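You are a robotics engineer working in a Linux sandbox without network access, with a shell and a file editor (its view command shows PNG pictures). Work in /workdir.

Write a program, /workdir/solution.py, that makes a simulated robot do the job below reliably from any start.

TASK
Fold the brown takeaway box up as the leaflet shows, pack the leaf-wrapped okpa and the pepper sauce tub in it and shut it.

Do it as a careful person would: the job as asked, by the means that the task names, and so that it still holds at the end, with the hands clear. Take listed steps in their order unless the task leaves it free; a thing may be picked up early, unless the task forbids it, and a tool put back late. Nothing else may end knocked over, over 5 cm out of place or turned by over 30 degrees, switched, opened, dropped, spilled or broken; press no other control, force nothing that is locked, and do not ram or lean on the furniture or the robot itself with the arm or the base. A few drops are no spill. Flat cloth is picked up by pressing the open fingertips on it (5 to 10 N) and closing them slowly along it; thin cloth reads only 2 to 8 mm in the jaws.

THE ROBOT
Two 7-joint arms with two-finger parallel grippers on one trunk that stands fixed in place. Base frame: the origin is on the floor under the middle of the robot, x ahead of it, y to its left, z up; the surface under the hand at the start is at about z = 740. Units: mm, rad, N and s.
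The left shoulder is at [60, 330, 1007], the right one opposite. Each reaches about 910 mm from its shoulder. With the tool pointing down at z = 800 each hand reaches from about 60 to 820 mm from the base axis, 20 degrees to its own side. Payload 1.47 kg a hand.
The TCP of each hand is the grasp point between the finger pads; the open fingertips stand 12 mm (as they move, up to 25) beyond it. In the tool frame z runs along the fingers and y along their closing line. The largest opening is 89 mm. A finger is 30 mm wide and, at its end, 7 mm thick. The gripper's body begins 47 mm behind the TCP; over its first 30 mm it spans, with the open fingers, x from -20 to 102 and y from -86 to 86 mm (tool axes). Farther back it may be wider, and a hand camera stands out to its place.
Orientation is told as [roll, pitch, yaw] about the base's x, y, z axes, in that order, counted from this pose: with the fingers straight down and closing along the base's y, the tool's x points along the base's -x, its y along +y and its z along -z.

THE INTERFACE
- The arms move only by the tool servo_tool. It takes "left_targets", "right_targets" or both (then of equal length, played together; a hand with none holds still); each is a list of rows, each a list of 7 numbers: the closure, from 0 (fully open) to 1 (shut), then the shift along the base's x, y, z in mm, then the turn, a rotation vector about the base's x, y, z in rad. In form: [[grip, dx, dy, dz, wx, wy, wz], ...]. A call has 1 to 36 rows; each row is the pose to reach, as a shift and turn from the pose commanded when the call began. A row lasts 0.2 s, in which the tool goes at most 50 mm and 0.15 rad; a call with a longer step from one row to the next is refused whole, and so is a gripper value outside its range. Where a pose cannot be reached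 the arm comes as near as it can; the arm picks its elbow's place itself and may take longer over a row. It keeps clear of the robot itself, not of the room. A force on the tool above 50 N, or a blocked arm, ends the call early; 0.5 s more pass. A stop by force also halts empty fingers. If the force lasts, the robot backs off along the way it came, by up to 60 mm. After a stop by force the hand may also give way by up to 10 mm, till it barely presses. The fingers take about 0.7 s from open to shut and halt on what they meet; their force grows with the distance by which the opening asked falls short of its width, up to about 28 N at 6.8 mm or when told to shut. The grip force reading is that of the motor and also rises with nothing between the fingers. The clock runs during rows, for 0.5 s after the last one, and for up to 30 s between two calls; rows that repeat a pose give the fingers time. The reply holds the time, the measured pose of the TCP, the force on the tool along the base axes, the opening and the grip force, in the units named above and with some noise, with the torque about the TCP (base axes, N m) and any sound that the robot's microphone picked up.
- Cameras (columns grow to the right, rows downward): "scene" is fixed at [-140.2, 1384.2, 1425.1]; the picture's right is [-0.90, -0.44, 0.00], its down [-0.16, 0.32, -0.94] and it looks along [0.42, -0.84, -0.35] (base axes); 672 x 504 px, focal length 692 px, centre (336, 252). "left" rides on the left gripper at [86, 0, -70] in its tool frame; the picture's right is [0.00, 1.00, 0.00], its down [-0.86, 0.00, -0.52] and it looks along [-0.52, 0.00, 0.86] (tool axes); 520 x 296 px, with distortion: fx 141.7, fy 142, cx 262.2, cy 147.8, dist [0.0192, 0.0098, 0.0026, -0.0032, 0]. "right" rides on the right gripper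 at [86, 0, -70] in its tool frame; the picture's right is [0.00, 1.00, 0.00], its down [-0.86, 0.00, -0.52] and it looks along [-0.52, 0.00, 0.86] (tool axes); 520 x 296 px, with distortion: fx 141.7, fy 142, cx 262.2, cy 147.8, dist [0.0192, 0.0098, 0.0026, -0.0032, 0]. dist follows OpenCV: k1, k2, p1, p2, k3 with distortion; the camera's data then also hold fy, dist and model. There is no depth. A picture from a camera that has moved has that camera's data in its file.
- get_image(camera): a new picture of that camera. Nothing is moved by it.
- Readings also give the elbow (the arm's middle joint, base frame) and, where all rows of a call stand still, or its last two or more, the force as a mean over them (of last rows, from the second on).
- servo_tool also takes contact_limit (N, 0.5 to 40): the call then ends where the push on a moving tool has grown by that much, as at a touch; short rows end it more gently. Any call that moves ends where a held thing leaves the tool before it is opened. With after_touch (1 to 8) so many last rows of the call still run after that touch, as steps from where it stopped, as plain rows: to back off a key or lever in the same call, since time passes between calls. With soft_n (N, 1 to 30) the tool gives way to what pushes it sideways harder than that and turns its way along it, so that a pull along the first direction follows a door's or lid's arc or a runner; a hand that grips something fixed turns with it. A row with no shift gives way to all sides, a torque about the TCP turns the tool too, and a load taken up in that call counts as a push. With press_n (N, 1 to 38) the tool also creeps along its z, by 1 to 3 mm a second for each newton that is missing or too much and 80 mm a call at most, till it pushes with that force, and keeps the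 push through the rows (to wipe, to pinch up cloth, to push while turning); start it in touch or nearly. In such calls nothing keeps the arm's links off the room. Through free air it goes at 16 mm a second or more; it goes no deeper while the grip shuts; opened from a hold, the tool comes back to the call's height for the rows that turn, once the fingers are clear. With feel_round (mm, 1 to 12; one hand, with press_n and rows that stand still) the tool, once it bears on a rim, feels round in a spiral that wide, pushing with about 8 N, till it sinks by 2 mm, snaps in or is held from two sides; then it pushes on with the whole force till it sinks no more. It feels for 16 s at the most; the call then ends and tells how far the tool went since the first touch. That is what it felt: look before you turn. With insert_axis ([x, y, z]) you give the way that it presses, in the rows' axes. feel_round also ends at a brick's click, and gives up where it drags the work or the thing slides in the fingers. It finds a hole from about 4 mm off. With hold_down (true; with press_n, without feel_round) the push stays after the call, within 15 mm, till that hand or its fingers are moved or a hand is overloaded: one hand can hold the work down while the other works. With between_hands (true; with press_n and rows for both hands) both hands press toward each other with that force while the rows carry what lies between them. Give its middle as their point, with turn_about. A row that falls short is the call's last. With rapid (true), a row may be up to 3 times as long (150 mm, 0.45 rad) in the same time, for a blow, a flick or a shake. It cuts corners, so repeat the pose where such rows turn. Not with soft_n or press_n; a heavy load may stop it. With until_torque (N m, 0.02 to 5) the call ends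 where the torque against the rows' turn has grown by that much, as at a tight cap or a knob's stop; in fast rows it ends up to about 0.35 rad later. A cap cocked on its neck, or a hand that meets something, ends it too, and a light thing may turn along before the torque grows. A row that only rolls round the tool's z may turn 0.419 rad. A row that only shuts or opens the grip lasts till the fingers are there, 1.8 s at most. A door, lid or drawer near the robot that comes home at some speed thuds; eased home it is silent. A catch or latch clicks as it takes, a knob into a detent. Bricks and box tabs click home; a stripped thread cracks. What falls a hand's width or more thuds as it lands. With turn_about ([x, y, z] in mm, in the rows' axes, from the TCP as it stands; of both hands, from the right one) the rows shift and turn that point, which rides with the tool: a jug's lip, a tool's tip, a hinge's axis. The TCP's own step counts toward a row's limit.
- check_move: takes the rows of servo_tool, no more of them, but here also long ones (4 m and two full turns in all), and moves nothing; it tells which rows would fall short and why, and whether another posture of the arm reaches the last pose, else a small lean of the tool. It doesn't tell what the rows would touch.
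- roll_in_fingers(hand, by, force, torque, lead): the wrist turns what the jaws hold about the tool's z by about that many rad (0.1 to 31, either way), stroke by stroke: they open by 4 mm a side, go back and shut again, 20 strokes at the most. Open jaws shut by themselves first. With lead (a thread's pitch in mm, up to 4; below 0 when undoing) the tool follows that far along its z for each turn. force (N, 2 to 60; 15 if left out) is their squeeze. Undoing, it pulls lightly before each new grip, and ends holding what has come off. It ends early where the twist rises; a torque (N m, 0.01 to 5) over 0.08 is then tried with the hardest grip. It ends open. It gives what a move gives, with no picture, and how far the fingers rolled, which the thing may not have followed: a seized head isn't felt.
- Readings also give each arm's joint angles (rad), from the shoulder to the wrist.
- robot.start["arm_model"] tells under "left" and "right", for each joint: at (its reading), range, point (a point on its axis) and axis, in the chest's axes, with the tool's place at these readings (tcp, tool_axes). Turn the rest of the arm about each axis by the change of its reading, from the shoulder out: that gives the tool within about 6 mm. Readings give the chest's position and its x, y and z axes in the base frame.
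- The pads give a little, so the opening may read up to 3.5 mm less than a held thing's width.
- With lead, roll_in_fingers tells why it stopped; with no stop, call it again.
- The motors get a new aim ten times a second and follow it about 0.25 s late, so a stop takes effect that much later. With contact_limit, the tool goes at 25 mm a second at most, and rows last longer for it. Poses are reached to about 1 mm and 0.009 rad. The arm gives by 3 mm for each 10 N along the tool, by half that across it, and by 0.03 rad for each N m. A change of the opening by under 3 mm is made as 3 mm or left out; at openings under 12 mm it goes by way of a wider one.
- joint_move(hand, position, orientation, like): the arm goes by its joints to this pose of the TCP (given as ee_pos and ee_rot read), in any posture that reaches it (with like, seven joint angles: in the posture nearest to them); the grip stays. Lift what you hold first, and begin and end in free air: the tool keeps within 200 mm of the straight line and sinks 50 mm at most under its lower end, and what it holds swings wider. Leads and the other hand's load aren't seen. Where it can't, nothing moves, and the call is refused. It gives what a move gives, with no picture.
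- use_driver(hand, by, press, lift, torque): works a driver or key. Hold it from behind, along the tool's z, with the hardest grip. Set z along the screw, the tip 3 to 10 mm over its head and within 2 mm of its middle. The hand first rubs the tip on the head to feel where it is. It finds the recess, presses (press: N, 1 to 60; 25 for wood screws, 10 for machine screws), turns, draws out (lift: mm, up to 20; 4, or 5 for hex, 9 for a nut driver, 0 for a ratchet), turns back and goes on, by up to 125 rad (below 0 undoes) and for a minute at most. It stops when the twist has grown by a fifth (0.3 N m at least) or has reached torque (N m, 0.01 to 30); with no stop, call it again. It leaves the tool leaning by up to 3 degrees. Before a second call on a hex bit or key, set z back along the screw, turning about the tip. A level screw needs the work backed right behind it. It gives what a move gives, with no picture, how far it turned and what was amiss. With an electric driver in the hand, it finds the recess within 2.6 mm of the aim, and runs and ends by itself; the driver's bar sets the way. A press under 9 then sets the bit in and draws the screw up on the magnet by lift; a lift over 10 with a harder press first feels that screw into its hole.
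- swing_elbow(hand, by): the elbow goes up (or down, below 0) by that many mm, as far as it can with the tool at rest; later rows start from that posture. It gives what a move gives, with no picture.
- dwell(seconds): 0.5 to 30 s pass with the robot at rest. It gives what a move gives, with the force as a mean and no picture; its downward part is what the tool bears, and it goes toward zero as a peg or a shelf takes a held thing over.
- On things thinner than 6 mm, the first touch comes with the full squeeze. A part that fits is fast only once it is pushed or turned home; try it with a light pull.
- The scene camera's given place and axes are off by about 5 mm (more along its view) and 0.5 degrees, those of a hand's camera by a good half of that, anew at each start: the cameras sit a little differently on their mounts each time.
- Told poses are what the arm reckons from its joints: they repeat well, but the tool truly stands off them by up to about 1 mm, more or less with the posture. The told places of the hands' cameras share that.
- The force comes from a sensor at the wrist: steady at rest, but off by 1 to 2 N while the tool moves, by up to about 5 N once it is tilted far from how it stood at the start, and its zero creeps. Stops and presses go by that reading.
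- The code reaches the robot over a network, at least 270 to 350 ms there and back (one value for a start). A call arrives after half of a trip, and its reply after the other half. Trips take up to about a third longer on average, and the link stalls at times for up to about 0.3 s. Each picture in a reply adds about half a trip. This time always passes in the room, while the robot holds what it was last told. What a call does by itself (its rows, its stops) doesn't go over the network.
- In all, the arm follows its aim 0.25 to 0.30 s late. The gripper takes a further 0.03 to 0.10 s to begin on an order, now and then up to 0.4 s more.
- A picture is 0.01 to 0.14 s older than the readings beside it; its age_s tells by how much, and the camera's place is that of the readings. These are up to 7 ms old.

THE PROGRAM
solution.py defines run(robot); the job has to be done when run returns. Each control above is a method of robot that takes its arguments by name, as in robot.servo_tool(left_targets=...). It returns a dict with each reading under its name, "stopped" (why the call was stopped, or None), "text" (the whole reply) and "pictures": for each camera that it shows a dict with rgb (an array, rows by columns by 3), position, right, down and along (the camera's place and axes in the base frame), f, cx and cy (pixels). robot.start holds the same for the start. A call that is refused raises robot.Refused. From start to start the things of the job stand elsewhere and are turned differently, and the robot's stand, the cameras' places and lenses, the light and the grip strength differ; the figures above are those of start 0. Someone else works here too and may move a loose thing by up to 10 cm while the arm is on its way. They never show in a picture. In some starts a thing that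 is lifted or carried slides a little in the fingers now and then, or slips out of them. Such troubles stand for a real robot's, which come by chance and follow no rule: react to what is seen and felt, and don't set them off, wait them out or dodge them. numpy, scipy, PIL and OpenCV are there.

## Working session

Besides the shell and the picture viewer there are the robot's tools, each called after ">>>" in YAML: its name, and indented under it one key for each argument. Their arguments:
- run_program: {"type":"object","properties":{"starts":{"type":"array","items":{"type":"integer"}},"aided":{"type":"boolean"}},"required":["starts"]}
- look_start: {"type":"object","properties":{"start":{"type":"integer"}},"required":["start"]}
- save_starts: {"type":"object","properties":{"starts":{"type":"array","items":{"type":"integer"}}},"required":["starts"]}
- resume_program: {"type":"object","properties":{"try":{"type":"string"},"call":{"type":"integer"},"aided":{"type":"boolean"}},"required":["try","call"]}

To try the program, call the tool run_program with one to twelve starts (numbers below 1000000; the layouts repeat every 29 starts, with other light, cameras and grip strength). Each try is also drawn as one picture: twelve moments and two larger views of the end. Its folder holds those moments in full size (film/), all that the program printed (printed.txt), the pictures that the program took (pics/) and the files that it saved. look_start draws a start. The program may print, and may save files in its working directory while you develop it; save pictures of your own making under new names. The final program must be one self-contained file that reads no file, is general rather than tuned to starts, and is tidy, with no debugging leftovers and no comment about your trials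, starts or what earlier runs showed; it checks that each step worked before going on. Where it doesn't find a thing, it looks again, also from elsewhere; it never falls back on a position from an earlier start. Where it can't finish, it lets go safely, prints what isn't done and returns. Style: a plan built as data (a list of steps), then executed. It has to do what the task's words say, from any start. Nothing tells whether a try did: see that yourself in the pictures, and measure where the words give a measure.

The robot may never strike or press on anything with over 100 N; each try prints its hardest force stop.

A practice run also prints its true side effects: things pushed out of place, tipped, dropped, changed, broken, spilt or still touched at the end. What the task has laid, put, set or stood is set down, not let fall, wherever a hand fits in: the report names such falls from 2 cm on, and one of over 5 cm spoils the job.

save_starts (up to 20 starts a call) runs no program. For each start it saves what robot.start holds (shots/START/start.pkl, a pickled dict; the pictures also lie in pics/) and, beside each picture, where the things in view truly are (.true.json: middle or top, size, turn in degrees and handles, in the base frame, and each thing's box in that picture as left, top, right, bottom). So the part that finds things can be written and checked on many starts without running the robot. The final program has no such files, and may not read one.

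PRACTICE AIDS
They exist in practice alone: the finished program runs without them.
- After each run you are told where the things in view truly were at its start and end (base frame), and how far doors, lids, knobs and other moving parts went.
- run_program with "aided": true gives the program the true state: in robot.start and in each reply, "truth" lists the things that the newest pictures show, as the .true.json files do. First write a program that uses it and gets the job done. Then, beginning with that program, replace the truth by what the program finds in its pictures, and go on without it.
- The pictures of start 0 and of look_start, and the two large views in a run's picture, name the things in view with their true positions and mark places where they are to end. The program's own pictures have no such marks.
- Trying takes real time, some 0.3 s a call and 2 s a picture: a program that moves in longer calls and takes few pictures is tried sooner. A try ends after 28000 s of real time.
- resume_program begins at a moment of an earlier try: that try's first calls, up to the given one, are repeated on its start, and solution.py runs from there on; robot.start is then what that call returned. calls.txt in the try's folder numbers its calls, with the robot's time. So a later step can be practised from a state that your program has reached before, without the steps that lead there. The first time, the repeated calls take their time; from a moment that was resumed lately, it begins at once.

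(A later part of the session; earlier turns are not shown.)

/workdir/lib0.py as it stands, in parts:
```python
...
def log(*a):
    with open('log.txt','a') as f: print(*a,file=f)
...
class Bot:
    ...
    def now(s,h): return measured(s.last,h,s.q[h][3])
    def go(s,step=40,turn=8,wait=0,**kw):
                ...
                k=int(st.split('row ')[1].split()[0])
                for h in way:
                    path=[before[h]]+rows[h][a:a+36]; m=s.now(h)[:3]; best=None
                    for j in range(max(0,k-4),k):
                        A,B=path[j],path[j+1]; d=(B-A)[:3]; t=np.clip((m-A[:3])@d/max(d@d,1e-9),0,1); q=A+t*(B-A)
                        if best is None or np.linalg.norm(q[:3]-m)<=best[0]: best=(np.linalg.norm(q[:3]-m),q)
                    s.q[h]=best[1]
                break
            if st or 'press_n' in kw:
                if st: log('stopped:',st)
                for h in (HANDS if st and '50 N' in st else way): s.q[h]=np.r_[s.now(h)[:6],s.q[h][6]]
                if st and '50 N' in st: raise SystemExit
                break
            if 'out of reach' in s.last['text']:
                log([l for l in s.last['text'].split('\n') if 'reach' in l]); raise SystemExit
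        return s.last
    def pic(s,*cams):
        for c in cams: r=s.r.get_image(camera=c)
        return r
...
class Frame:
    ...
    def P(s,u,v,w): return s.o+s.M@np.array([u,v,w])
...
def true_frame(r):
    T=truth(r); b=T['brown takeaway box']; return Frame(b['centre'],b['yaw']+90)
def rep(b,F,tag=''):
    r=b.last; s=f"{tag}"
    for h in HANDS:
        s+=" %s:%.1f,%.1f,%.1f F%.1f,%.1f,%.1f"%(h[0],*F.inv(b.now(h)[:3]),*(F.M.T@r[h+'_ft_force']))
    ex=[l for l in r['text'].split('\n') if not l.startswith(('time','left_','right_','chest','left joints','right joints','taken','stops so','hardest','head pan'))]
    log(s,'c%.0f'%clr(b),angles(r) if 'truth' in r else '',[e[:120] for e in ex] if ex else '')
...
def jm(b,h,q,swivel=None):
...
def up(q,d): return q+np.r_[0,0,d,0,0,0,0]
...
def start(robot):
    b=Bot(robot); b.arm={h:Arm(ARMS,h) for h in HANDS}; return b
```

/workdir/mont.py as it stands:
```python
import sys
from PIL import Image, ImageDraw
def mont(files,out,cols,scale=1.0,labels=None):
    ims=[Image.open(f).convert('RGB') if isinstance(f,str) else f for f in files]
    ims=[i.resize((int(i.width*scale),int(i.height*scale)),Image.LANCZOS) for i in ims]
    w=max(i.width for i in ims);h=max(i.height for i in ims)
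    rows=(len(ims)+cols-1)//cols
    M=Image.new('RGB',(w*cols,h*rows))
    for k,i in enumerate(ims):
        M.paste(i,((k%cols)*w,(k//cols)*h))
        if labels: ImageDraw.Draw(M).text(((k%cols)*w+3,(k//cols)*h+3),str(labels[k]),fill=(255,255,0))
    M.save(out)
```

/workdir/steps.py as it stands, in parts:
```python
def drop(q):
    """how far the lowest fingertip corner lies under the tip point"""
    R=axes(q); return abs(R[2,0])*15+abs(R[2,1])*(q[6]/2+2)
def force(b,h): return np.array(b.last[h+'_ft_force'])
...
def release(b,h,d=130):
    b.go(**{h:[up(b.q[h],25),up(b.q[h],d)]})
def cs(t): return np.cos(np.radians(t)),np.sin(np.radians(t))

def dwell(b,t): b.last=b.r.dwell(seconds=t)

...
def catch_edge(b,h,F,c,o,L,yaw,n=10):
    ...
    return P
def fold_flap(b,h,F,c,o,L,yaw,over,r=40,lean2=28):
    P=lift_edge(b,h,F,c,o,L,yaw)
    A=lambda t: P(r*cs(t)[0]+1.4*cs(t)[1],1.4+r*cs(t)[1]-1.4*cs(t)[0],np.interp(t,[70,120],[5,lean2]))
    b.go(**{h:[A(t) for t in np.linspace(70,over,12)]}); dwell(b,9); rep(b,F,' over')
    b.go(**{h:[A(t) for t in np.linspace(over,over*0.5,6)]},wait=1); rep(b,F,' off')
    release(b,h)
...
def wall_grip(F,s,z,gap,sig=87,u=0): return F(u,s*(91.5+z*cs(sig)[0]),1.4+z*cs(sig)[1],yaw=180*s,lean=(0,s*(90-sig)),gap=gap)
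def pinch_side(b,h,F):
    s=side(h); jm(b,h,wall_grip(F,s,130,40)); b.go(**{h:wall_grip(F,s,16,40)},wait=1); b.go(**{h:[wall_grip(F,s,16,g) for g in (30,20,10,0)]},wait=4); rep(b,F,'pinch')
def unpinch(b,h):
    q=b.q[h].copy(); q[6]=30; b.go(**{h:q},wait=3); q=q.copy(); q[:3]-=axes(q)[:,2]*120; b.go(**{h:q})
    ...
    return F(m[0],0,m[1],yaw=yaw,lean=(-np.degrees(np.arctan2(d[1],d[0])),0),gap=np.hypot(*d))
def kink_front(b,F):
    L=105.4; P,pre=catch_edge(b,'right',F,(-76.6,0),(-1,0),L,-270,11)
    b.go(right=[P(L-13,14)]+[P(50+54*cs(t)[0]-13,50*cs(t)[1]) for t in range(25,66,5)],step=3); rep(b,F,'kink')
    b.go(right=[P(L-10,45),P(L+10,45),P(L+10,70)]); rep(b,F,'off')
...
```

```bash
cd /workdir; ./L | cut -c1-250 | sed 's/LBE=[0-9]*//;s/RBE=[0-9]*//;s/l:[^ ]* //'
```

```text
/workdir/runs/033_start20/
start F2.7,1.7,21.6 r:-175.8,1.2,72.0 F-0.2,-0.3,-0.3 c92 IW=21  LFE=88 LS=87  RFE=85 RS=87 WT=7 box=496,209,741,-80,t0 
in F2.6,1.5,21.5 r:-168.6,0.4,15.8 F-1.9,-0.1,-0.4 c94 FW=4 IW=29  LFE=88 LS=87  RFE=85 RS=87 WT=12 box=496,209,741,-80,t0 
in2 F2.8,1.4,21.1 r:-141.4,0.6,26.1 F-4.7,-1.1,0.4 c96 FW=11 IW=47  LFE=88 LS=87  RFE=85 RS=87 WT=22 box=496,209,741,-80,t0 
a45 F2.7,1.7,21.6 r:-129.7,0.1,39.6 F-4.1,0.0,-0.2 c98 FW=24 IW=44  LFE=88 LS=87  RFE=85 RS=87 WT=22 box=496,209,741,-80,t0 
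a60 F2.7,1.6,21.3 r:-116.6,0.1,49.9 F-4.0,-1.1,1.4 c100 FW=37 IW=45  LFE=88 LS=87  RFE=85 RS=87 WT=22 box=496,209,741,-80,t0 
a75 F2.8,1.4,21.3 r:-101.2,0.2,57.6 F-4.3,-1.2,3.3 c98 FW=53 IW=44  LFE=88 LS=87  RFE=85 RS=86 WT=22 box=496,209,741,-80,t0 
a88 F2.7,1.7,21.4 r:-87.1,0.0,62.3 F-4.1,-2.0,6.8 c83 FW=70 IW=40  LFE=88 LS=87  RFE=87 RS=86 WT=21 box=496,209,741,-80,t0 
a96 F2.8,1.5,21.4 r:-78.1,0.0,60.4 F-1.6,-0.4,4.4 c74 FW=87 IW=35  LFE=89 LS=87  RFE=89 RS=86 WT=17 box=496,209,741,-80,t0 
-69,58 F3.0,1.4,21.4 r:-73.8,0.2,59.5 F-2.9,-1.8,7.6 c70 FW=90 IW=36  LFE=90 LS=87  RFE=91 RS=86 WT=19 box=496,209,741,-80,t0 
-65,54 F3.0,1.6,21.3 r:-70.4,0.0,56.6 F-5.7,-3.0,9.6 c68 FW=91 IW=42  LFE=92 LS=87  RFE=92 RS=86 WT=28 box=496,209,741,-80,t0 
-62,50 F3.2,1.3,21.1 r:-69.4,0.3,54.8 F-11.3,-5.9,15.3 c67 FW=92 IW=42  LFE=122 LS=86  RFE=113 RS=85 WT=33 box=496,209,741,-80,t0 
-61,46 F3.1,1.5,20.9 r:-63.7,0.5,52.7 F-3.0,-3.1,14.1 c61 FW=98 IW=42  LFE=130 LS=73  RFE=144 RS=77 WT=33 box=496,209,741,-80,t0 
-61,42 F3.4,1.5,21.1 r:-62.5,0.6,52.3 F-3.2,-3.8,18.7 c60 FW=100 IW=41  LFE=137 LS=72  RFE=146 RS=75 WT=33 box=496,209,741,-81,t0 
-61,38 F3.3,1.6,21.1 r:-60.8,1.0,51.2 F-1.1,-2.6,21.7 c59 FW=102 IW=41  LFE=144 LS=72  RFE=148 RS=72 WT=34 box=496,209,741,-81,t0 
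-62,34 F3.3,1.4,20.9 r:-60.6,1.0,50.8 F-2.0,-4.4,26.8 c59 FW=102 IW=41  LFE=145 LS=72  RFE=146 RS=71 WT=34 box=496,210,741,-81,t0 
dwell F3.1,1.8,21.2 r:-60.5,0.9,50.4 F-1.5,-3.7,26.4 c58 FW=103 IW=41  LFE=146 LS=71  RFE=146 RS=71 WT=34 box=496,210,741,-81,t0 
```

```bash
cd /workdir
python - <<'E'
s=open('lib0.py').read()
s=s.replace("""            if st or 'press_n' in kw:""","""            if st and 'held thing' in st:
                k=int(st.split('row ')[1].split()[0]); log('(held stop)',k)
                for h in way: s.q[h]=np.r_[s.now(h)[:6],rows[h][a+k-1][6]]
                return s.go(step=step,turn=turn,**{h:rows[h][min(a+k,N-1):] for h in way},wait=wait,**kw)
            if st or 'press_n' in kw:""")
open('lib0.py','w').write(s)
s=open('steps.py').read()
a=s.index('def kink_front')
s=s[:a]+'''def kink_front(b,F,yaw):
    L=105.4; P,pre=catch_edge(b,'right',F,(-76.6,0),(-1,0),L,yaw,11)
    b.go(right=[P(L-13,14)]+[P(50+54*cs(t)[0]-13,50*cs(t)[1]) for t in range(25,66,5)],step=3); rep(b,F,'kink')
    b.go(right=[P(L-10,45),P(L+10,45),P(L+10,70)]); rep(b,F,'off')
def roll_front(b,F,yaw):
    h='right'
    def I(u,w,lean=0,gap=50):
        c,s=cs(lean); q=F(u-gap/2*c,0,w-gap/2*s,yaw=yaw,lean=(-lean,0),gap=gap); return q
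    def B(d,w,lean=25,gap=0): return I(-76.6-d-7*cs(lean)[0],w-7*cs(lean)[1],lean,gap)
    b.go(right=[B(125,70),B(125,9)],wait=2)
    b.go(right=[B(96,9),B(91,22),B(82,38)],step=5); rep(b,F,' a30')
    b.go(right=[B(65,58),B(44,73)],step=6); rep(b,F,' a60')
    b.go(right=[B(21,80,20),B(0,83,15,20)],step=6); rep(b,F,' a90')
    b.go(right=[B(-14,82,15,40),B(-27,77,15,47)],step=5); rep(b,F,' roll1')
    b.go(right=[B(-38,66,18,47)],step=4); rep(b,F,' roll2')
    for be,lam in ((0,20),(15,14),(30,8),(45,5),(60,3),(75,1)):
        c,s=cs(be); p=(-69.8+34*c+1.4*s+1,51.4-34*s+1.4*c); g=(p[0]+79)/cs(lam)[0]
        b.go(right=I(*p,lam,g),step=4,wait=2); rep(b,F,f' be{be} gap{b.last["right_finger_gap"]}')
    b.go(right=F(-72.5,0,22,yaw=yaw,gap=13),step=4,wait=4); rep(b,F,f' loose gap{b.last["right_finger_gap"]}')
def hold2(b,h,q,n=24):
    q=up(q,drop(q)+2.8); jm(b,h,up(q,110)); b.go(**{h:[up(q,15),up(q,2)]},wait=2)
    b.go(**{h:b.q[h]},wait=10,press_n=n,hold_down=True,insert_axis=[0,0,-1])
'''
open('steps.py','w').write(s)
E
cat > e.py <<'E'
def run(robot):
    b=start(robot); F=true_frame(b.last); h='right'; rep(b,F,'start')
    jm(b,'right',F(-190,-60,130,yaw=-90,gap=44))
    hold2(b,'left',F(35,0,0,yaw=90,lean=(22,0)),28); F=true_frame(b.last); rep(b,F,'hold')
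    kink_front(b,F,-90); F=true_frame(b.last)
    roll_front(b,F,-90); release(b,'left'); b.go(left=F(60,200,200,yaw=120)); F=true_frame(b.last)
    Q=lambda w,l,g=13: F(-72.5,20*l/45,w,yaw=-90,lean=(0,-l),gap=g)
    b.go(right=[Q(25,20),Q(28,45)],turn=4,wait=2); rep(b,F,'lean')
    for w in (24,21,18,15,12,9,6):
        b.go(right=Q(w,45),step=2,wait=2); rep(b,F,f'w{w}')
        if force(b,h)[2]>24: break
    b.go(right=Q(w,45,0),step=2,wait=4); rep(b,F,f'shut gap{b.last["right_finger_gap"]}'); b.pic('right')
    b.go(right=Q(30,45,20),step=2,wait=4); rep(b,F,f'open gap{b.last["right_finger_gap"]}')
E
./B; sed -n 100,112p runs/029_start20/calls.txt | tr '\n' ';'
```

```text
100 265.0 s servo_tool;101 268.4 s joint_move;102 270.5 s servo_tool;103 274.1 s joint_move;104 276.1 s servo_tool;105 278.2 s servo_tool;106 280.1 s servo_tool;107 281.8 s servo_tool;108 283.3 s servo_tool;109 284.7 s joint_move;110 286.6 s servo_tool;111 288.5 s servo_tool;112 290.0 s servo_tool;
```

>>> resume_program:
  try: "029_start20"
  call: 100
  aided: true

```text
start 20: the program ran to its end; ended at 365 s after 48 calls; force stops 0; side effects: order box front is still touched; order box inner is still touched; picture: runs/034_start20/film.png
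truly, at the start (base frame, mm): brown takeaway box middle [411.0, 222.0, 741.0], turned -59.0 degrees; leaf-wrapped okpa middle [367.0, -87.0, 765.0], turned -25.0 degrees; brown takeaway box inside top [412.0, 223.0, 743.0], turned -59.0 degrees; pepper sauce tub middle [326.0, -164.0, 764.0], turned -28.0 degrees; serving board middle [347.0, -124.0, 744.0], turned -28.0 degrees; brown takeaway box right front ear middle [383.0, 69.0, 741.0], turned to -0.0 degrees (shut 90.0, open 0.0); box leaflet middle [703.0, -167.0, 873.0], turned -86.0 degrees; brown takeaway box right side middle [471.0, 122.0, 741.0], turned to 0.0 degrees (shut 90.0, open 0.0); brown takeaway box front wall middle [323.0, 170.0, 741.0], turned to -0.0 degrees (shut 90.0, open 0.0); brown takeaway box back wall middle [498.0, 275.0, 741.0], turned to -0.0 degrees (shut 90.0, open 0.0); brown takeaway box left side middle [350.0, 322.0, 741.0], turned to 0.0 degrees (shut 90.0, open 0.0); brown takeaway box wall top middle [299.0, 155.0, 741.0], turned to -0.0 degrees (shut 90.0, open 0.0); brown takeaway box left front ear middle [263.0, 269.0, 741.0], turned to -0.0 degrees (shut 90.0, open 0.0); brown takeaway box left back ear middle [437.0, 374.0, 741.0], turned to 0.0 degrees (shut 90.0, open 0.0); brown takeaway box inner wall middle [275.0, 140.0, 741.0], turned to -0.0 degrees (shut 90.0, open 0.0); brown takeaway box right back ear middle [557.0, 175.0, 741.0], turned to 0.0 degrees (shut 90.0, open 0.0)
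truly, at the end (base frame, mm): brown takeaway box middle [488.0, 226.0, 748.0], turned -81.0 degrees; leaf-wrapped okpa middle [367.0, -87.0, 765.0], turned -25.0 degrees; brown takeaway box inside top [490.0, 227.0, 749.0], turned -81.0 degrees; pepper sauce tub middle [326.0, -164.0, 764.0], turned -28.0 degrees; brown takeaway box inner wall middle [424.0, 216.0, 781.0], turned to 116.6 degrees (shut 90.0, open 0.0); brown takeaway box front wall middle [413.0, 215.0, 776.0], turned to 89.7 degrees (shut 90.0, open 0.0); brown takeaway box wall top middle [417.0, 215.0, 803.0], turned to 50.3 degrees (shut 90.0, open 0.0); brown takeaway box right front ear middle [426.0, 153.0, 777.0], turned to 89.6 degrees (shut 90.0, open 0.0); brown takeaway box left front ear middle [407.0, 277.0, 777.0], turned to 89.6 degrees (shut 90.0, open 0.0); brown takeaway box right side middle [503.0, 135.0, 773.0], turned to 87.8 degrees (shut 90.0, open 0.0); brown takeaway box left side middle [475.0, 318.0, 773.0], turned to 87.9 degrees (shut 90.0, open 0.0); brown takeaway box right back ear middle [573.0, 174.0, 771.0], turned to 87.3 degrees (shut 90.0, open 0.0); brown takeaway box left back ear middle [552.0, 301.0, 771.0], turned to 88.9 degrees (shut 90.0, open 0.0); brown takeaway box back wall middle [589.0, 242.0, 744.0], turned to 0.8 degrees (shut 90.0, open 0.0); brown takeaway box left lid wing middle [671.0, 362.0, 743.0], turned to 0.2 degrees (shut 90.0, open 0.0); brown takeaway box lid middle [684.0, 257.0, 743.0], turned to 0.9 degrees (shut 90.0, open 0.0)
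truly, parts that move: brown takeaway box right front ear turns from 90 (shut) to 0 (open) degrees: -0 at the start, -26.2 to 148.1 on the way, 89.6 at the end; brown takeaway box right side turns from 90 (shut) to 0 (open) degrees: 0 at the start, 0 to 145.6 on the way, 87.8 at the end; brown takeaway box front wall turns from 90 (shut) to 0 (open) degrees: -0 at the start, -0.1 to 90.5 on the way, 89.7 at the end; brown takeaway box back wall turns from 90 (shut) to 0 (open) degrees: -0 at the start, -1.4 to 0.8 on the way, 0.8 at the end; brown takeaway box left side turns from 90 (shut) to 0 (open) degrees: 0 at the start, 0 to 146.7 on the way, 87.9 at the end; brown takeaway box wall top turns from 90 (shut) to 0 (open) degrees: -0 at the start, -0 to 59.2 on the way, 50.3 at the end; brown takeaway box left front ear turns from 90 (shut) to 0 (open) degrees: -0 at the start, -27.9 to 151.6 on the way, 89.6 at the end; brown takeaway box left back ear turns from 90 (shut) to 0 (open) degrees: 0 at the start, -27.9 to 153.7 on the way, 88.9 at the end
```

```bash
cd /workdir; ./L | cut -c1-250 | sed 's/LBE=[0-9]*//;s/RBE=[0-9]*//;s/l:[^ ]* //'
```

```text
/workdir/runs/034_start20/
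start F-0.1,-0.1,0.0 r:-61.9,-126.6,139.3 F-0.5,-0.2,-0.1 c132  LFE=88 LS=87  RFE=85 RS=87 box=489,210,741,-80,t0 
hold F-7.1,6.9,27.3 r:-190.5,-58.6,130.1 F-1.0,0.2,-0.1 c141  LFE=88 LS=87  RFE=85 RS=87 box=489,209,741,-80,t0 
 down-1.0 F-5.8,5.5,27.9 r:-166.7,-0.0,2.1 F-0.4,-0.7,3.8 c111  LFE=88 LS=87  RFE=85 RS=87 box=490,209,741,-80,t0 
 in12.8 F-2.5,3.9,26.0 r:-155.0,1.2,1.9 F-10.9,-3.0,6.2 c98  LFE=88 LS=87  RFE=85 RS=87 box=492,209,741,-80,t0 
 up F-1.9,3.4,27.6 r:-153.3,0.8,13.7 F-8.7,0.1,0.5 c94 FW=3 IW=3  LFE=88 LS=87  RFE=85 RS=87 WT=3 box=493,209,741,-80,t0 
kink F0.1,3.1,28.5 r:-118.0,1.1,49.4 F-5.7,-1.3,6.0 c61 IW=53  LFE=88 LS=87  RFE=85 RS=87 WT=22 box=495,209,741,-80,t0 
off F0.1,3.1,28.7 r:-171.2,-0.6,72.1 F-0.5,-0.0,0.0 c97 IW=23  LFE=88 LS=87  RFE=85 RS=87 WT=8 box=495,209,741,-80,t0 
 a30 F0.1,3.0,28.4 r:-165.4,-0.5,34.6 F-1.2,-0.5,-0.9 c97 FW=11 IW=33  LFE=88 LS=87  RFE=85 RS=87 WT=14 box=495,209,741,-80,t0 
 a60 F0.1,2.9,28.4 r:-127.3,0.3,70.1 F-2.0,-0.0,-0.5 c101 FW=35 IW=42  LFE=88 LS=87  RFE=85 RS=87 WT=18 box=495,209,741,-80,t0 
 a90 F0.4,2.9,28.5 r:-94.0,0.4,79.9 F-2.2,-0.0,1.7 c75 FW=64 IW=42  LFE=88 LS=87  RFE=86 RS=86 WT=19 box=495,209,741,-80,t0 
 roll1 F0.6,2.8,27.9 r:-78.6,0.1,70.1 F-1.1,0.1,3.2 c48 FW=84 IW=45  LFE=89 LS=87  RFE=89 RS=86 WT=19 box=495,209,741,-80,t0 
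 roll2 F0.3,2.9,28.4 r:-67.1,0.0,59.5 F-1.1,-0.2,4.2 c37 FW=90 IW=52  LFE=90 LS=87  RFE=91 RS=86 WT=22 box=495,209,741,-80,t0 
 be0 gap47.6 F0.3,2.9,28.5 r:-56.3,0.1,47.4 F-1.5,-0.2,4.1 c25 FW=90 IW=64  LFE=90 LS=87  RFE=91 RS=86 WT=29 box=495,209,741,-80,t0 
 be15 gap45.9 F0.4,2.9,28.5 r:-56.5,0.2,41.4 F-1.1,0.1,4.3 c18 FW=90 IW=77  LFE=90 LS=87  RFE=91 RS=86 WT=30 box=495,209,741,-80,t0 
(held stop) 4
 be30 gap40.9 F0.5,2.8,28.2 r:-58.3,-0.2,33.6 F-0.1,0.7,2.8 c14 FW=90 IW=95  LFE=90 LS=87  RFE=90 RS=86 WT=26 box=495,209,741,-80,t0 
(held stop) 4
 be45 gap34.4 F0.3,2.6,28.2 r:-61.1,-0.2,28.5 F-2.0,-0.7,3.2 c17 FW=90 IW=109  LFE=90 LS=87  RFE=90 RS=86 WT=25 box=495,209,741,-80,t0 
 be60 gap28.3 F0.5,2.5,28.3 r:-63.7,0.3,24.9 F-2.3,-1.4,5.1 c19 FW=90 IW=119  LFE=90 LS=87  RFE=91 RS=86 WT=25 box=495,209,741,-80,t0 
 be75 gap22.1 F0.6,2.4,28.0 r:-66.8,0.4,22.6 F-1.5,-1.9,6.3 c17 FW=90 IW=125  LFE=90 LS=87  RFE=90 RS=86 WT=30 box=495,209,741,-80,t0 
 loose gap16.0 F0.4,2.4,28.4 r:-69.8,0.4,22.0 F1.8,1.7,0.1 c18 FW=90 IW=124  LFE=90 LS=87  RFE=90 RS=87 WT=42 box=495,209,741,-80,t0 
lean F0.0,0.2,-0.4 r:-71.6,20.1,28.5 F-0.7,-1.2,3.6 c178 FW=90 IW=121  LFE=90 LS=88  RFE=90 RS=88 WT=49 box=490,228,741,-82,t0 
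w24 F-0.1,0.2,-0.1 r:-71.8,21.1,26.2 F-0.9,-0.9,4.8 c179 FW=90 IW=122  LFE=90 LS=88  RFE=90 RS=88 WT=49 box=490,228,741,-82,t0 
w21 F-0.1,0.2,-0.4 r:-72.1,21.0,22.8 F-1.5,-0.2,4.4 c181 FW=90 IW=121  LFE=90 LS=88  RFE=90 RS=88 WT=50 box=490,228,741,-82,t0 
w18 F0.2,0.3,-0.2 r:-72.6,21.7,19.8 F-2.0,0.2,4.8 c182 FW=90 IW=121  LFE=90 LS=88  RFE=90 RS=88 WT=51 box=489,228,741,-82,t0 
w15 F-0.1,0.2,-0.1 r:-72.7,21.7,18.5 F-2.6,-0.7,7.1 c184 FW=90 IW=121  LFE=90 LS=88  RFE=90 RS=88 WT=52 box=489,228,741,-82,t0 
w12 F0.4,0.1,-0.3 r:-72.6,21.6,17.9 F-3.8,-2.5,12.2 c183 FW=90 IW=121  LFE=90 LS=88  RFE=90 RS=88 WT=52 box=489,228,741,-82,t0 
w9 F0.0,0.2,-0.4 r:-72.4,21.6,17.7 F-4.7,-3.6,15.7 c182 FW=90 IW=120  LFE=90 LS=88  RFE=90 RS=88 WT=53 box=489,228,741,-82,t0 
w6 F-0.2,0.1,-0.2 r:-72.2,21.7,17.1 F-6.0,-5.7,20.6 c182 FW=90 IW=118  LFE=90 LS=88  RFE=90 RS=88 WT=54 box=489,228,741,-82,t0 
shut gap10.4 F0.1,0.2,-0.4 r:-71.8,23.2,16.6 F-4.9,-3.2,18.4 c181 FW=90 IW=120  LFE=90 LS=88  RFE=90 RS=88 WT=59 box=492,229,743,-82,t1 
open gap18.8 F0.6,0.4,0.0 r:-71.2,20.1,28.5 F-0.7,0.3,-0.7 c179 FW=90 IW=117  LFE=90 LS=88  RFE=90 RS=88 WT=50 box=488,226,748,-81,t2 
```

```bash
cd /workdir; python - <<'E'
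from mont import mont
import glob
f=sorted(glob.glob('runs/034_start20/pics/*right.png')); g=sorted(glob.glob('runs/034_start20/film/*')); print(f,g[-3:])
mont(f[-1:]+g[-3:],'v/a.png',2,1)
E
```

```text
['runs/034_start20/pics/184_right.png'] ['runs/034_start20/film/09_253s.png', 'runs/034_start20/film/10_314s.png', 'runs/034_start20/film/11_365s.png']
```

View /workdir/runs/034_start20/film.png

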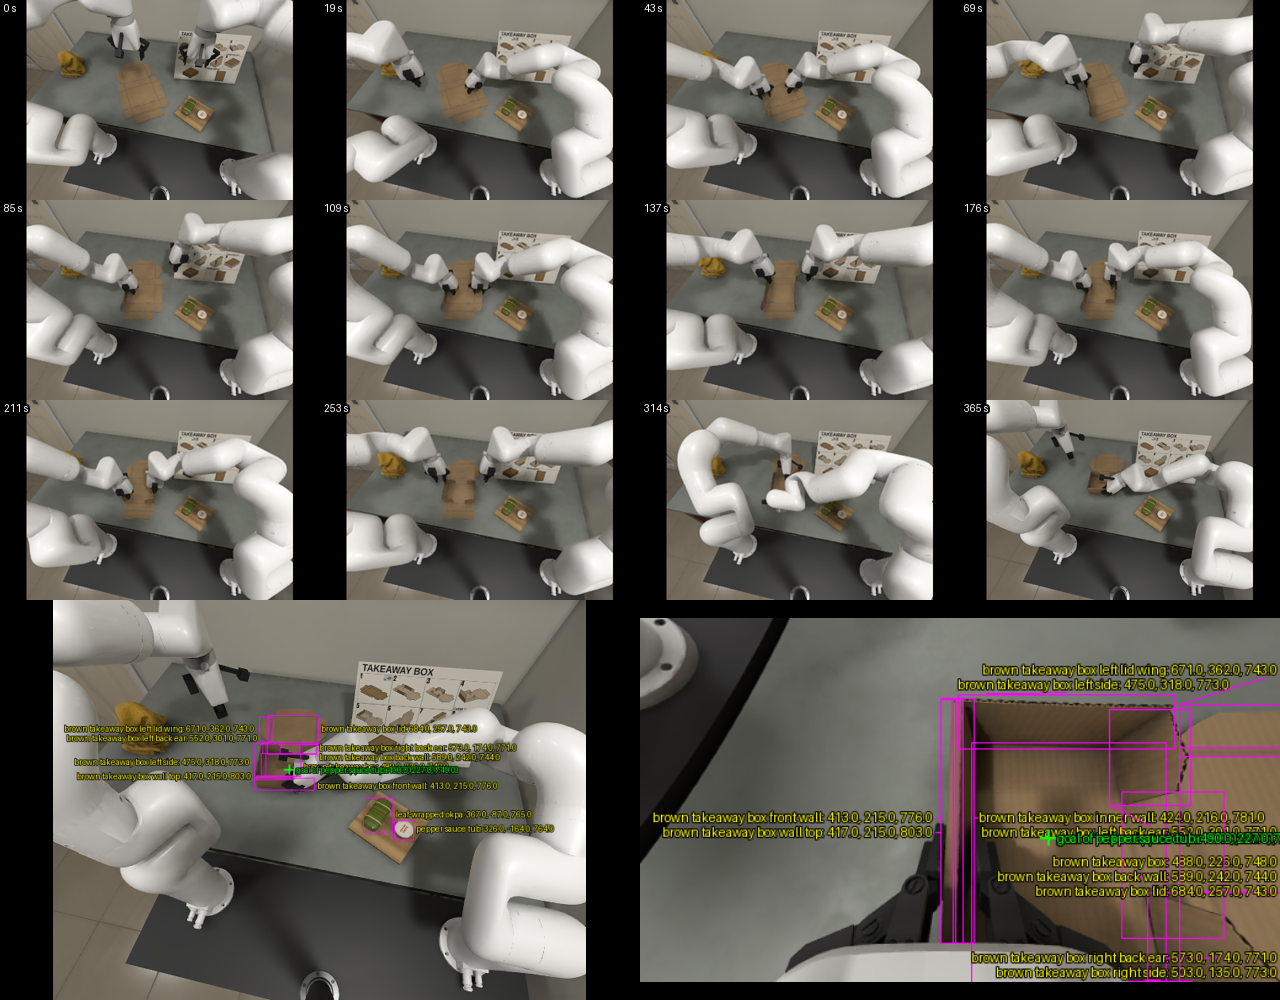

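```bash
cd /workdir; tail -12 runs/034_start20/calls.txt | tr '\n' ';'; cat > e.py <<'E'
def run(robot):
    b=start(robot); F=true_frame(b.last); h='right'; rep(b,F,'start')
    Q=lambda w,g: F(-78.6+g/2,20,w,yaw=-90,lean=(0,-45),gap=g)
    for g in (28,11):
        b.go(right=Q(26,g),step=2,wait=4); rep(b,F,f'gap{b.last["right_finger_gap"]}')
        for w in (18,12,6,0,-5,-10,-15):
            b.go(right=Q(w,g),step=2,wait=2); rep(b,F,f' w{w} gap{b.last["right_finger_gap"]}')
            if force(b,h)[2]>33: break
        dwell(b,6); rep(b,F,' dwell')
    b.go(right=Q(w,0),step=2,wait=4); rep(b,F,f'shut gap{b.last["right_finger_gap"]}')
E
./B
```

```text
137 342.1 s servo_tool;138 346.3 s servo_tool;139 348.0 s servo_tool;140 349.7 s servo_tool;141 351.5 s servo_tool;142 353.1 s servo_tool;143 354.9 s servo_tool;144 356.7 s servo_tool;145 358.4 s servo_tool;146 360.6 s servo_tool;147 361.0 s get_image;148 365.3 s servo_tool;
```

>>> resume_program:
  try: "034_start20"
  call: 138
  aided: true

```text
start 20: the program ran to its end; ended at 391 s after 15 calls; force stops 0; side effects: order box front is still touched; order box roll is still touched; order box inner is still touched; picture: runs/035_start20/film.png
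truly, at the start (base frame, mm): brown takeaway box middle [411.0, 222.0, 741.0], turned -59.0 degrees; leaf-wrapped okpa middle [367.0, -87.0, 765.0], turned -25.0 degrees; brown takeaway box inside top [412.0, 223.0, 743.0], turned -59.0 degrees; pepper sauce tub middle [326.0, -164.0, 764.0], turned -28.0 degrees; serving board middle [347.0, -124.0, 744.0], turned -28.0 degrees; brown takeaway box right front ear middle [383.0, 69.0, 741.0], turned to -0.0 degrees (shut 90.0, open 0.0); box leaflet middle [703.0, -167.0, 873.0], turned -86.0 degrees; brown takeaway box right side middle [471.0, 122.0, 741.0], turned to 0.0 degrees (shut 90.0, open 0.0); brown takeaway box front wall middle [323.0, 170.0, 741.0], turned to -0.0 degrees (shut 90.0, open 0.0); brown takeaway box back wall middle [498.0, 275.0, 741.0], turned to -0.0 degrees (shut 90.0, open 0.0); brown takeaway box left side middle [350.0, 322.0, 741.0], turned to 0.0 degrees (shut 90.0, open 0.0); brown takeaway box wall top middle [299.0, 155.0, 741.0], turned to -0.0 degrees (shut 90.0, open 0.0); brown takeaway box left front ear middle [263.0, 269.0, 741.0], turned to -0.0 degrees (shut 90.0, open 0.0); brown takeaway box left back ear middle [437.0, 374.0, 741.0], turned to 0.0 degrees (shut 90.0, open 0.0); brown takeaway box inner wall middle [275.0, 140.0, 741.0], turned to -0.0 degrees (shut 90.0, open 0.0); brown takeaway box right back ear middle [557.0, 175.0, 741.0], turned to 0.0 degrees (shut 90.0, open 0.0)
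truly, at the end (base frame, mm): brown takeaway box middle [490.0, 247.0, 743.0], turned -83.0 degrees; leaf-wrapped okpa middle [367.0, -87.0, 765.0], turned -25.0 degrees; brown takeaway box inside top [491.0, 247.0, 745.0], turned -83.0 degrees; pepper sauce tub middle [326.0, -164.0, 764.0], turned -28.0 degrees; brown takeaway box inner wall middle [419.0, 239.0, 768.0], turned to 103.4 degrees (shut 90.0, open 0.0); brown takeaway box front wall middle [413.0, 238.0, 767.0], turned to 89.7 degrees (shut 90.0, open 0.0); brown takeaway box wall top middle [416.0, 238.0, 792.0], turned to 76.9 degrees (shut 90.0, open 0.0); brown takeaway box right front ear middle [424.0, 176.0, 767.0], turned to 89.6 degrees (shut 90.0, open 0.0); brown takeaway box left front ear middle [409.0, 301.0, 767.0], turned to 89.6 degrees (shut 90.0, open 0.0); brown takeaway box right side middle [500.0, 156.0, 768.0], turned to 88.6 degrees (shut 90.0, open 0.0); brown takeaway box left side middle [478.0, 339.0, 769.0], turned to 88.6 degrees (shut 90.0, open 0.0); brown takeaway box right back ear middle [571.0, 192.0, 771.0], turned to 87.2 degrees (shut 90.0, open 0.0); brown takeaway box left back ear middle [555.0, 319.0, 771.0], turned to 88.8 degrees (shut 90.0, open 0.0); brown takeaway box back wall middle [591.0, 259.0, 745.0], turned to -1.7 degrees (shut 90.0, open 0.0); brown takeaway box left lid wing middle [677.0, 376.0, 744.0], turned to 0.2 degrees (shut 90.0, open 0.0); brown takeaway box lid middle [686.0, 271.0, 744.0], turned to -0.6 degrees (shut 90.0, open 0.0)
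truly, parts that move: brown takeaway box right front ear turns from 90 (shut) to 0 (open) degrees: -0 at the start, -0 to 91.2 on the way, 89.6 at the end; brown takeaway box right side turns from 90 (shut) to 0 (open) degrees: 0 at the start, 0 to 88.6 on the way, 88.6 at the end; brown takeaway box front wall turns from 90 (shut) to 0 (open) degrees: -0 at the start, -0.1 to 90.5 on the way, 89.7 at the end; brown takeaway box back wall turns from 90 (shut) to 0 (open) degrees: -0 at the start, -1.7 to 0.2 on the way, -1.7 at the end; brown takeaway box left side turns from 90 (shut) to 0 (open) degrees: 0 at the start, 0 to 88.6 on the way, 88.6 at the end; brown takeaway box wall top turns from 90 (shut) to 0 (open) degrees: -0 at the start, -0 to 76.9 on the way, 76.9 at the end; brown takeaway box left front ear turns from 90 (shut) to 0 (open) degrees: -0 at the start, -0 to 90.2 on the way, 89.6 at the end; brown takeaway box left back ear turns from 90 (shut) to 0 (open) degrees: 0 at the start, 0 to 89.2 on the way, 88.8 at the end
```

```bash
cd /workdir; ./L | cut -c1-250 | sed 's/LBE=[0-9]*//;s/RBE=[0-9]*//;s/l:[^ ]* F[^ ]* //'
```

```text
/workdir/runs/035_start20/
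start r:-70.7,-1.5,28.7 F-0.7,-1.2,3.6 c178 FW=90 IW=121  LFE=90 LS=88  RFE=90 RS=88 WT=49 box=490,228,741,-82,t0 
gap28.3 r:-65.0,19.9,24.5 F-0.5,0.1,-0.1 c162 FW=89 IW=115  LFE=90 LS=88  RFE=90 RS=88 WT=38 box=487,245,741,-82,t0 
 w18 gap28.8 r:-64.8,20.1,19.4 F-1.7,-1.8,5.6 c164 FW=89 IW=116  LFE=90 LS=88  RFE=90 RS=88 WT=38 box=487,245,741,-82,t0 
 w12 gap28.8 r:-64.3,20.2,18.7 F-2.8,-4.4,13.6 c164 FW=90 IW=114  LFE=90 LS=88  RFE=90 RS=88 WT=39 box=487,245,741,-82,t0 
 w6 gap29.7 r:-63.3,20.8,18.0 F-4.5,-6.8,22.2 c164 FW=90 IW=110  LFE=90 LS=88  RFE=90 RS=88 WT=43 box=488,245,741,-83,t0 
 w0 gap30.0 r:-63.0,20.9,17.6 F-5.6,-8.0,29.4 c163 FW=90 IW=106  LFE=90 LS=88  RFE=90 RS=88 WT=47 box=488,245,742,-83,t0 
 w-5 gap30.0 r:-62.8,21.0,16.7 F-7.5,-10.9,37.2 c162 FW=90 IW=102  LFE=90 LS=88  RFE=90 RS=88 WT=51 box=488,246,742,-83,t0 
 dwell r:-62.3,21.9,16.2 F-5.1,-6.9,34.5 c162 FW=90 IW=98  LFE=90 LS=88  RFE=90 RS=88 WT=55 box=489,246,742,-83,t0 
gap11.5 r:-73.4,19.8,24.4 F-0.4,0.4,-0.6 c166 FW=90 IW=121  LFE=90 LS=88  RFE=90 RS=88 WT=55 box=486,246,748,-82,t2 
 w18 gap10.9 r:-72.9,20.1,17.8 F0.3,0.5,2.3 c169 FW=90 IW=120  LFE=90 LS=88  RFE=90 RS=88 WT=57 box=487,246,743,-82,t1 
 w12 gap10.9 r:-73.0,20.7,17.2 F-1.8,-1.5,10.5 c169 FW=90 IW=120  LFE=90 LS=88  RFE=90 RS=88 WT=58 box=487,246,742,-82,t0 
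 w6 gap10.9 r:-73.0,20.8,16.8 F-3.9,-4.8,18.5 c170 FW=90 IW=118  LFE=90 LS=88  RFE=90 RS=88 WT=60 box=487,246,742,-82,t0 
 w0 gap11.2 r:-72.4,21.1,15.4 F-6.6,-8.3,26.9 c169 FW=90 IW=108  LFE=90 LS=88  RFE=90 RS=88 WT=70 box=487,246,742,-82,t0 
 w-5 gap11.2 r:-72.0,21.5,15.1 F-8.9,-11.0,34.9 c168 FW=90 IW=108  LFE=90 LS=88  RFE=90 RS=88 WT=70 box=488,246,742,-82,t0 
 dwell r:-71.3,22.4,14.8 F-7.1,-7.7,33.2 c168 FW=90 IW=108  LFE=90 LS=88  RFE=90 RS=88 WT=70 box=488,247,742,-83,t0 
shut gap10.1 r:-71.5,23.5,14.3 F0.4,-3.5,32.6 c168 BW=-2 FW=90 IW=104  LFE=90 LS=89  RFE=90 RS=89 WT=76 box=490,247,743,-83,t1 
```

```bash
cd /workdir
cat > e.py <<'E'
def run(robot):
    b=start(robot); F=true_frame(b.last); h='right'; rep(b,F,'start')
    Q=lambda w,g: F(-78.6+g/2,5,w,yaw=-90,lean=(0,-53),gap=g)
    g=11
    b.go(right=Q(35,g),step=2,turn=3,wait=4); rep(b,F,f'gap{b.last["right_finger_gap"]}')
    for w in (26,18,12,6,0,-4,-8):
        b.go(right=Q(w,g),step=2,wait=2); rep(b,F,f' w{w} gap{b.last["right_finger_gap"]}')
        if force(b,h)[2]>36: break
    dwell(b,6); rep(b,F,' dwell')
    b.go(right=Q(w,0),step=2,wait=4); rep(b,F,f'shut gap{b.last["right_finger_gap"]}')
    b.go(right=Q(w,15),step=2,wait=4); rep(b,F,f'open gap{b.last["right_finger_gap"]}')
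    b.go(right=Q(35,15),step=4,wait=4); rep(b,F,f'up gap{b.last["right_finger_gap"]}')
E
./B
```

```text
(no output)
```

>>> resume_program:
  try: "034_start20"
  call: 138
  aided: true

```text
start 20: the program ran to its end; ended at 374 s after 10 calls; force stops 0; side effects: none; picture: runs/036_start20/film.png
truly, at the start (base frame, mm): brown takeaway box middle [411.0, 222.0, 741.0], turned -59.0 degrees; leaf-wrapped okpa middle [367.0, -87.0, 765.0], turned -25.0 degrees; brown takeaway box inside top [412.0, 223.0, 743.0], turned -59.0 degrees; pepper sauce tub middle [326.0, -164.0, 764.0], turned -28.0 degrees; serving board middle [347.0, -124.0, 744.0], turned -28.0 degrees; brown takeaway box right front ear middle [383.0, 69.0, 741.0], turned to -0.0 degrees (shut 90.0, open 0.0); box leaflet middle [703.0, -167.0, 873.0], turned -86.0 degrees; brown takeaway box right side middle [471.0, 122.0, 741.0], turned to 0.0 degrees (shut 90.0, open 0.0); brown takeaway box front wall middle [323.0, 170.0, 741.0], turned to -0.0 degrees (shut 90.0, open 0.0); brown takeaway box back wall middle [498.0, 275.0, 741.0], turned to -0.0 degrees (shut 90.0, open 0.0); brown takeaway box left side middle [350.0, 322.0, 741.0], turned to 0.0 degrees (shut 90.0, open 0.0); brown takeaway box wall top middle [299.0, 155.0, 741.0], turned to -0.0 degrees (shut 90.0, open 0.0); brown takeaway box left front ear middle [263.0, 269.0, 741.0], turned to -0.0 degrees (shut 90.0, open 0.0); brown takeaway box left back ear middle [437.0, 374.0, 741.0], turned to 0.0 degrees (shut 90.0, open 0.0); brown takeaway box inner wall middle [275.0, 140.0, 741.0], turned to -0.0 degrees (shut 90.0, open 0.0); brown takeaway box right back ear middle [557.0,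 175.0, 741.0], turned to 0.0 degrees (shut 90.0, open 0.0)
truly, at the end (base frame, mm): brown takeaway box middle [492.0, 231.0, 741.0], turned -84.0 degrees; leaf-wrapped okpa middle [367.0, -87.0, 765.0], turned -25.0 degrees; brown takeaway box inside top [494.0, 231.0, 743.0], turned -84.0 degrees; pepper sauce tub middle [326.0, -164.0, 764.0], turned -28.0 degrees; brown takeaway box wall top middle [419.0, 224.0, 792.0], turned to 86.7 degrees (shut 90.0, open 0.0); brown takeaway box inner wall middle [423.0, 224.0, 767.0], turned to 92.4 degrees (shut 90.0, open 0.0); brown takeaway box front wall middle [416.0, 223.0, 767.0], turned to 89.4 degrees (shut 90.0, open 0.0); brown takeaway box left front ear middle [413.0, 286.0, 767.0], turned to 89.6 degrees (shut 90.0, open 0.0); brown takeaway box right side middle [502.0, 140.0, 767.0], turned to 89.1 degrees (shut 90.0, open 0.0); brown takeaway box left side middle [483.0, 323.0, 767.0], turned to 89.1 degrees (shut 90.0, open 0.0); brown takeaway box right back ear middle [573.0, 175.0, 767.0], turned to 87.3 degrees (shut 90.0, open 0.0); brown takeaway box left back ear middle [559.0, 302.0, 767.0], turned to 88.9 degrees (shut 90.0, open 0.0); brown takeaway box back wall middle [594.0, 242.0, 741.0], turned to -0.0 degrees (shut 90.0, open 0.0); brown takeaway box left lid wing middle [682.0, 358.0, 742.0], turned to 0.2 degrees (shut 90.0, open 0.0); brown takeaway box lid middle [690.0, 252.0, 741.0], turned to 0.0 degrees (shut 90.0, open 0.0); brown takeaway box right lid wing middle [704.0, 146.0, 742.0], turned to 0.5 degrees (shut 90.0, open 0.0)
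truly, parts that move: brown takeaway box right front ear turns from 90 (shut) to 0 (open) degrees: -0 at the start, -0 to -0 on the way, -0 at the end; brown takeaway box right side turns from 90 (shut) to 0 (open) degrees: 0 at the start, 0 to 89.1 on the way, 89.1 at the end; brown takeaway box front wall turns from 90 (shut) to 0 (open) degrees: -0 at the start, -0 to 90.6 on the way, 89.4 at the end; brown takeaway box back wall turns from 90 (shut) to 0 (open) degrees: -0 at the start, -1.8 to 0.6 on the way, -0 at the end; brown takeaway box left side turns from 90 (shut) to 0 (open) degrees: 0 at the start, 0 to 89.1 on the way, 89.1 at the end; brown takeaway box wall top turns from 90 (shut) to 0 (open) degrees: -0 at the start, -0 to 87 on the way, 86.7 at the end; brown takeaway box left front ear turns from 90 (shut) to 0 (open) degrees: -0 at the start, -0 to 90.6 on the way, 89.6 at the end; brown takeaway box left back ear turns from 90 (shut) to 0 (open) degrees: 0 at the start, 0 to 89.1 on the way, 88.9 at the end
```

```bash
cd /workdir; ./L | cut -c1-250 | sed 's/LBE=[0-9]*//;s/RBE=[0-9]*//;s/l:[^ ]* F[^ ]* //'
```

```text
/workdir/runs/036_start20/
start r:-70.7,-1.5,28.7 F-0.7,-1.2,3.6 c178 FW=90 IW=121  LFE=90 LS=88  RS=88 WT=49 box=490,228,741,-82,t0 
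gap13.2 r:-73.7,5.1,33.9 F-0.6,0.3,-0.8 c187 FW=90 IW=122  LFE=90 LS=88  RS=88 WT=50 box=486,234,744,-82,t1 
 w26 gap12.3 r:-73.8,5.7,28.7 F-1.8,-0.5,5.9 c191 FW=90 IW=121  LFE=90 LS=88  RS=88 WT=53 box=487,235,741,-82,t0 
 w18 gap12.0 r:-73.9,5.7,26.9 F-4.3,-4.1,17.3 c190 FW=90 IW=120  LFE=90 LS=88  RS=88 WT=55 box=487,235,741,-82,t0 
 w12 gap12.3 r:-73.7,5.9,25.6 F-5.8,-6.2,25.3 c190 FW=90 IW=113  LFE=90 LS=88  RS=88 WT=62 box=487,235,741,-82,t0 
 w6 gap12.9 r:-72.8,6.2,24.5 F-7.9,-9.0,32.7 c189 FW=90 IW=106  LFE=90 LS=88  RS=88 WT=69 box=488,235,742,-83,t0 
 w0 gap12.9 r:-72.4,6.5,24.0 F-9.3,-12.1,42.4 c189 FW=90 IW=106  LFE=90 LS=88  RS=88 WT=69 box=488,235,742,-83,t0 
 dwell r:-70.4,7.5,23.0 F-7.6,-7.4,39.0 c187 FW=90 IW=106  LFE=90 LS=88  RS=88 WT=69 box=491,235,741,-84,t0 
shut gap10.9 r:-71.4,8.4,22.7 F-1.0,-2.9,38.4 c187 BW=-2 FW=90 IW=106  LFE=90 LS=89  RS=88 WT=74 box=492,236,744,-84,t2 
open gap14.3 r:-68.7,8.7,21.3 F-6.3,-3.5,36.1 c187 FW=91 IW=93  LFE=91 LS=89  RS=89 WT=87 box=492,236,741,-84,t0 ['heard: click, click']
up gap14.3 r:-71.1,5.0,33.2 F-0.7,0.1,-0.3 c187 FW=89 IW=92  LFE=90 LS=89  RS=89 WT=87 box=492,231,741,-84,t0 
```

```bash
cd /workdir
tail -1 runs/036_start20/calls.txt
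python - <<'E'
s=open('steps.py').read()
s=s.replace("def fold_flap(b,h,F,c,o,L,yaw,over,r=40,lean2=28):\n","def fold_flap(b,h,F,c,o,L,yaw,over,lean2=28):\n    r=L-10\n")
open('steps.py','w').write(s)
E
cat > e.py <<'E'
def run(robot):
    b=start(robot); F=true_frame(b.last); rep(b,F,'start')
    q=b.q['right'].copy(); q[6]=30; b.go(right=q,wait=3); b.go(right=[up(q,60),F(-73,-150,170,yaw=-90,lean=(0,-20))])
    jm(b,'right',Frame((380,-120),0)(0,0,220,yaw=-90))
    F=true_frame(b.last); pinch_side(b,'left',F)
    b.go(left=[wall_grip(F,1,20,0),wall_grip(Frame((450,200),45),1,20,0),wall_grip(Frame((450,110),85),1,17,0)],step=15,turn=4,wait=2); unpinch(b,'left')
    F=true_frame(b.last); rep(b,F,'moved')
    jm(b,'left',F(380,0,150,yaw=90,gap=44))
    hold2(b,'right',F(165,0,0,yaw=-90,lean=(-25,0)),26); F=true_frame(b.last); rep(b,F,'hold')
    fold_flap(b,'left',F,(269.7,0),(1,0),42.3,90,172); release(b,'right',100); F=true_frame(b.last); rep(b,F,'flap')
    hold2(b,'right',F(200,55,0,yaw=-90,lean=(-30,5)),26); F=true_frame(b.last); rep(b,F,'hold')
    fold_flap(b,'left',F,(210,-87),(0,-1),43,180,155); release(b,'right',100); F=true_frame(b.last); rep(b,F,'rwing')
    b.go(left=F(260,150,170,yaw=180))
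    hold2(b,'right',F(200,-45,0,yaw=-90,lean=(-30,-5)),26); F=true_frame(b.last); rep(b,F,'hold')
    fold_flap(b,'left',F,(210,87),(0,1),43,180,155); release(b,'right',100); F=true_frame(b.last); rep(b,F,'lwing')
E
./B
```

```text
148 374.2 s servo_tool
```

>>> resume_program:
  try: "036_start20"
  call: 148
  aided: true

```text
start 20: the program ran to its end; ended at 535 s after 64 calls; force stops 0; side effects: order box lid is still touched; picture: runs/037_start20/film.png
truly, at the start (base frame, mm): brown takeaway box middle [411.0, 222.0, 741.0], turned -59.0 degrees; leaf-wrapped okpa middle [367.0, -87.0, 765.0], turned -25.0 degrees; brown takeaway box inside top [412.0, 223.0, 743.0], turned -59.0 degrees; pepper sauce tub middle [326.0, -164.0, 764.0], turned -28.0 degrees; serving board middle [347.0, -124.0, 744.0], turned -28.0 degrees; brown takeaway box right front ear middle [383.0, 69.0, 741.0], turned to -0.0 degrees (shut 90.0, open 0.0); box leaflet middle [703.0, -167.0, 873.0], turned -86.0 degrees; brown takeaway box right side middle [471.0, 122.0, 741.0], turned to 0.0 degrees (shut 90.0, open 0.0); brown takeaway box front wall middle [323.0, 170.0, 741.0], turned to -0.0 degrees (shut 90.0, open 0.0); brown takeaway box back wall middle [498.0, 275.0, 741.0], turned to -0.0 degrees (shut 90.0, open 0.0); brown takeaway box left side middle [350.0, 322.0, 741.0], turned to 0.0 degrees (shut 90.0, open 0.0); brown takeaway box wall top middle [299.0, 155.0, 741.0], turned to -0.0 degrees (shut 90.0, open 0.0); brown takeaway box left front ear middle [263.0, 269.0, 741.0], turned to -0.0 degrees (shut 90.0, open 0.0); brown takeaway box left back ear middle [437.0, 374.0, 741.0], turned to 0.0 degrees (shut 90.0, open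 0.0); brown takeaway box inner wall middle [275.0, 140.0, 741.0], turned to -0.0 degrees (shut 90.0, open 0.0); brown takeaway box right back ear middle [557.0, 175.0, 741.0], turned to 0.0 degrees (shut 90.0, open 0.0)
truly, at the end (base frame, mm): brown takeaway box middle [457.0, 123.0, 742.0], turned -5.0 degrees; leaf-wrapped okpa middle [367.0, -87.0, 765.0], turned -25.0 degrees; brown takeaway box inside top [458.0, 125.0, 743.0], turned -5.0 degrees; pepper sauce tub middle [326.0, -164.0, 764.0], turned -28.0 degrees; brown takeaway box left lid wing middle [369.0, 333.0, 741.0], turned to 0.0 degrees (shut 90.0, open 0.0); brown takeaway box right lid wing middle [560.0, 317.0, 760.0], turned to 91.8 degrees (shut 90.0, open 0.0); brown takeaway box lid middle [474.0, 321.0, 741.0], turned to 0.1 degrees (shut 90.0, open 0.0); brown takeaway box lid flap middle [480.0, 387.0, 762.0], turned to 103.1 degrees (shut 90.0, open 0.0); brown takeaway box back wall middle [466.0, 225.0, 741.0], turned to -0.1 degrees (shut 90.0, open 0.0); brown takeaway box right back ear middle [527.0, 192.0, 767.0], turned to 87.2 degrees (shut 90.0, open 0.0); brown takeaway box left back ear middle [400.0, 202.0, 767.0], turned to 88.8 degrees (shut 90.0, open 0.0); brown takeaway box right side middle [549.0, 115.0, 767.0], turned to 89.0 degrees (shut 90.0, open 0.0); brown takeaway box left side middle [366.0, 131.0, 767.0], turned to 89.0 degrees (shut 90.0, open 0.0); brown takeaway box inner wall middle [452.0, 54.0, 767.0], turned to 92.7 degrees (shut 90.0, open 0.0); brown takeaway box wall top middle [451.0, 50.0, 792.0], turned to 86.4 degrees (shut 90.0, open 0.0); brown takeaway box front wall middle [451.0, 47.0, 767.0], turned to 89.4 degrees (shut 90.0, open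 0.0)
truly, parts that move: brown takeaway box right front ear turns from 90 (shut) to 0 (open) degrees: -0 at the start, -0 to -0 on the way, -0 at the end; brown takeaway box right side turns from 90 (shut) to 0 (open) degrees: 0 at the start, 0 to 89.1 on the way, 89 at the end; brown takeaway box front wall turns from 90 (shut) to 0 (open) degrees: -0 at the start, -0 to 90.6 on the way, 89.4 at the end; brown takeaway box back wall turns from 90 (shut) to 0 (open) degrees: -0 at the start, -1.8 to 0.6 on the way, -0.1 at the end; brown takeaway box left side turns from 90 (shut) to 0 (open) degrees: 0 at the start, 0 to 89.1 on the way, 89 at the end; brown takeaway box wall top turns from 90 (shut) to 0 (open) degrees: -0 at the start, -0 to 87 on the way, 86.4 at the end; brown takeaway box left front ear turns from 90 (shut) to 0 (open) degrees: -0 at the start, -0 to 90.6 on the way, 89.6 at the end; brown takeaway box left back ear turns from 90 (shut) to 0 (open) degrees: 0 at the start, 0 to 89.1 on the way, 88.8 at the end
```

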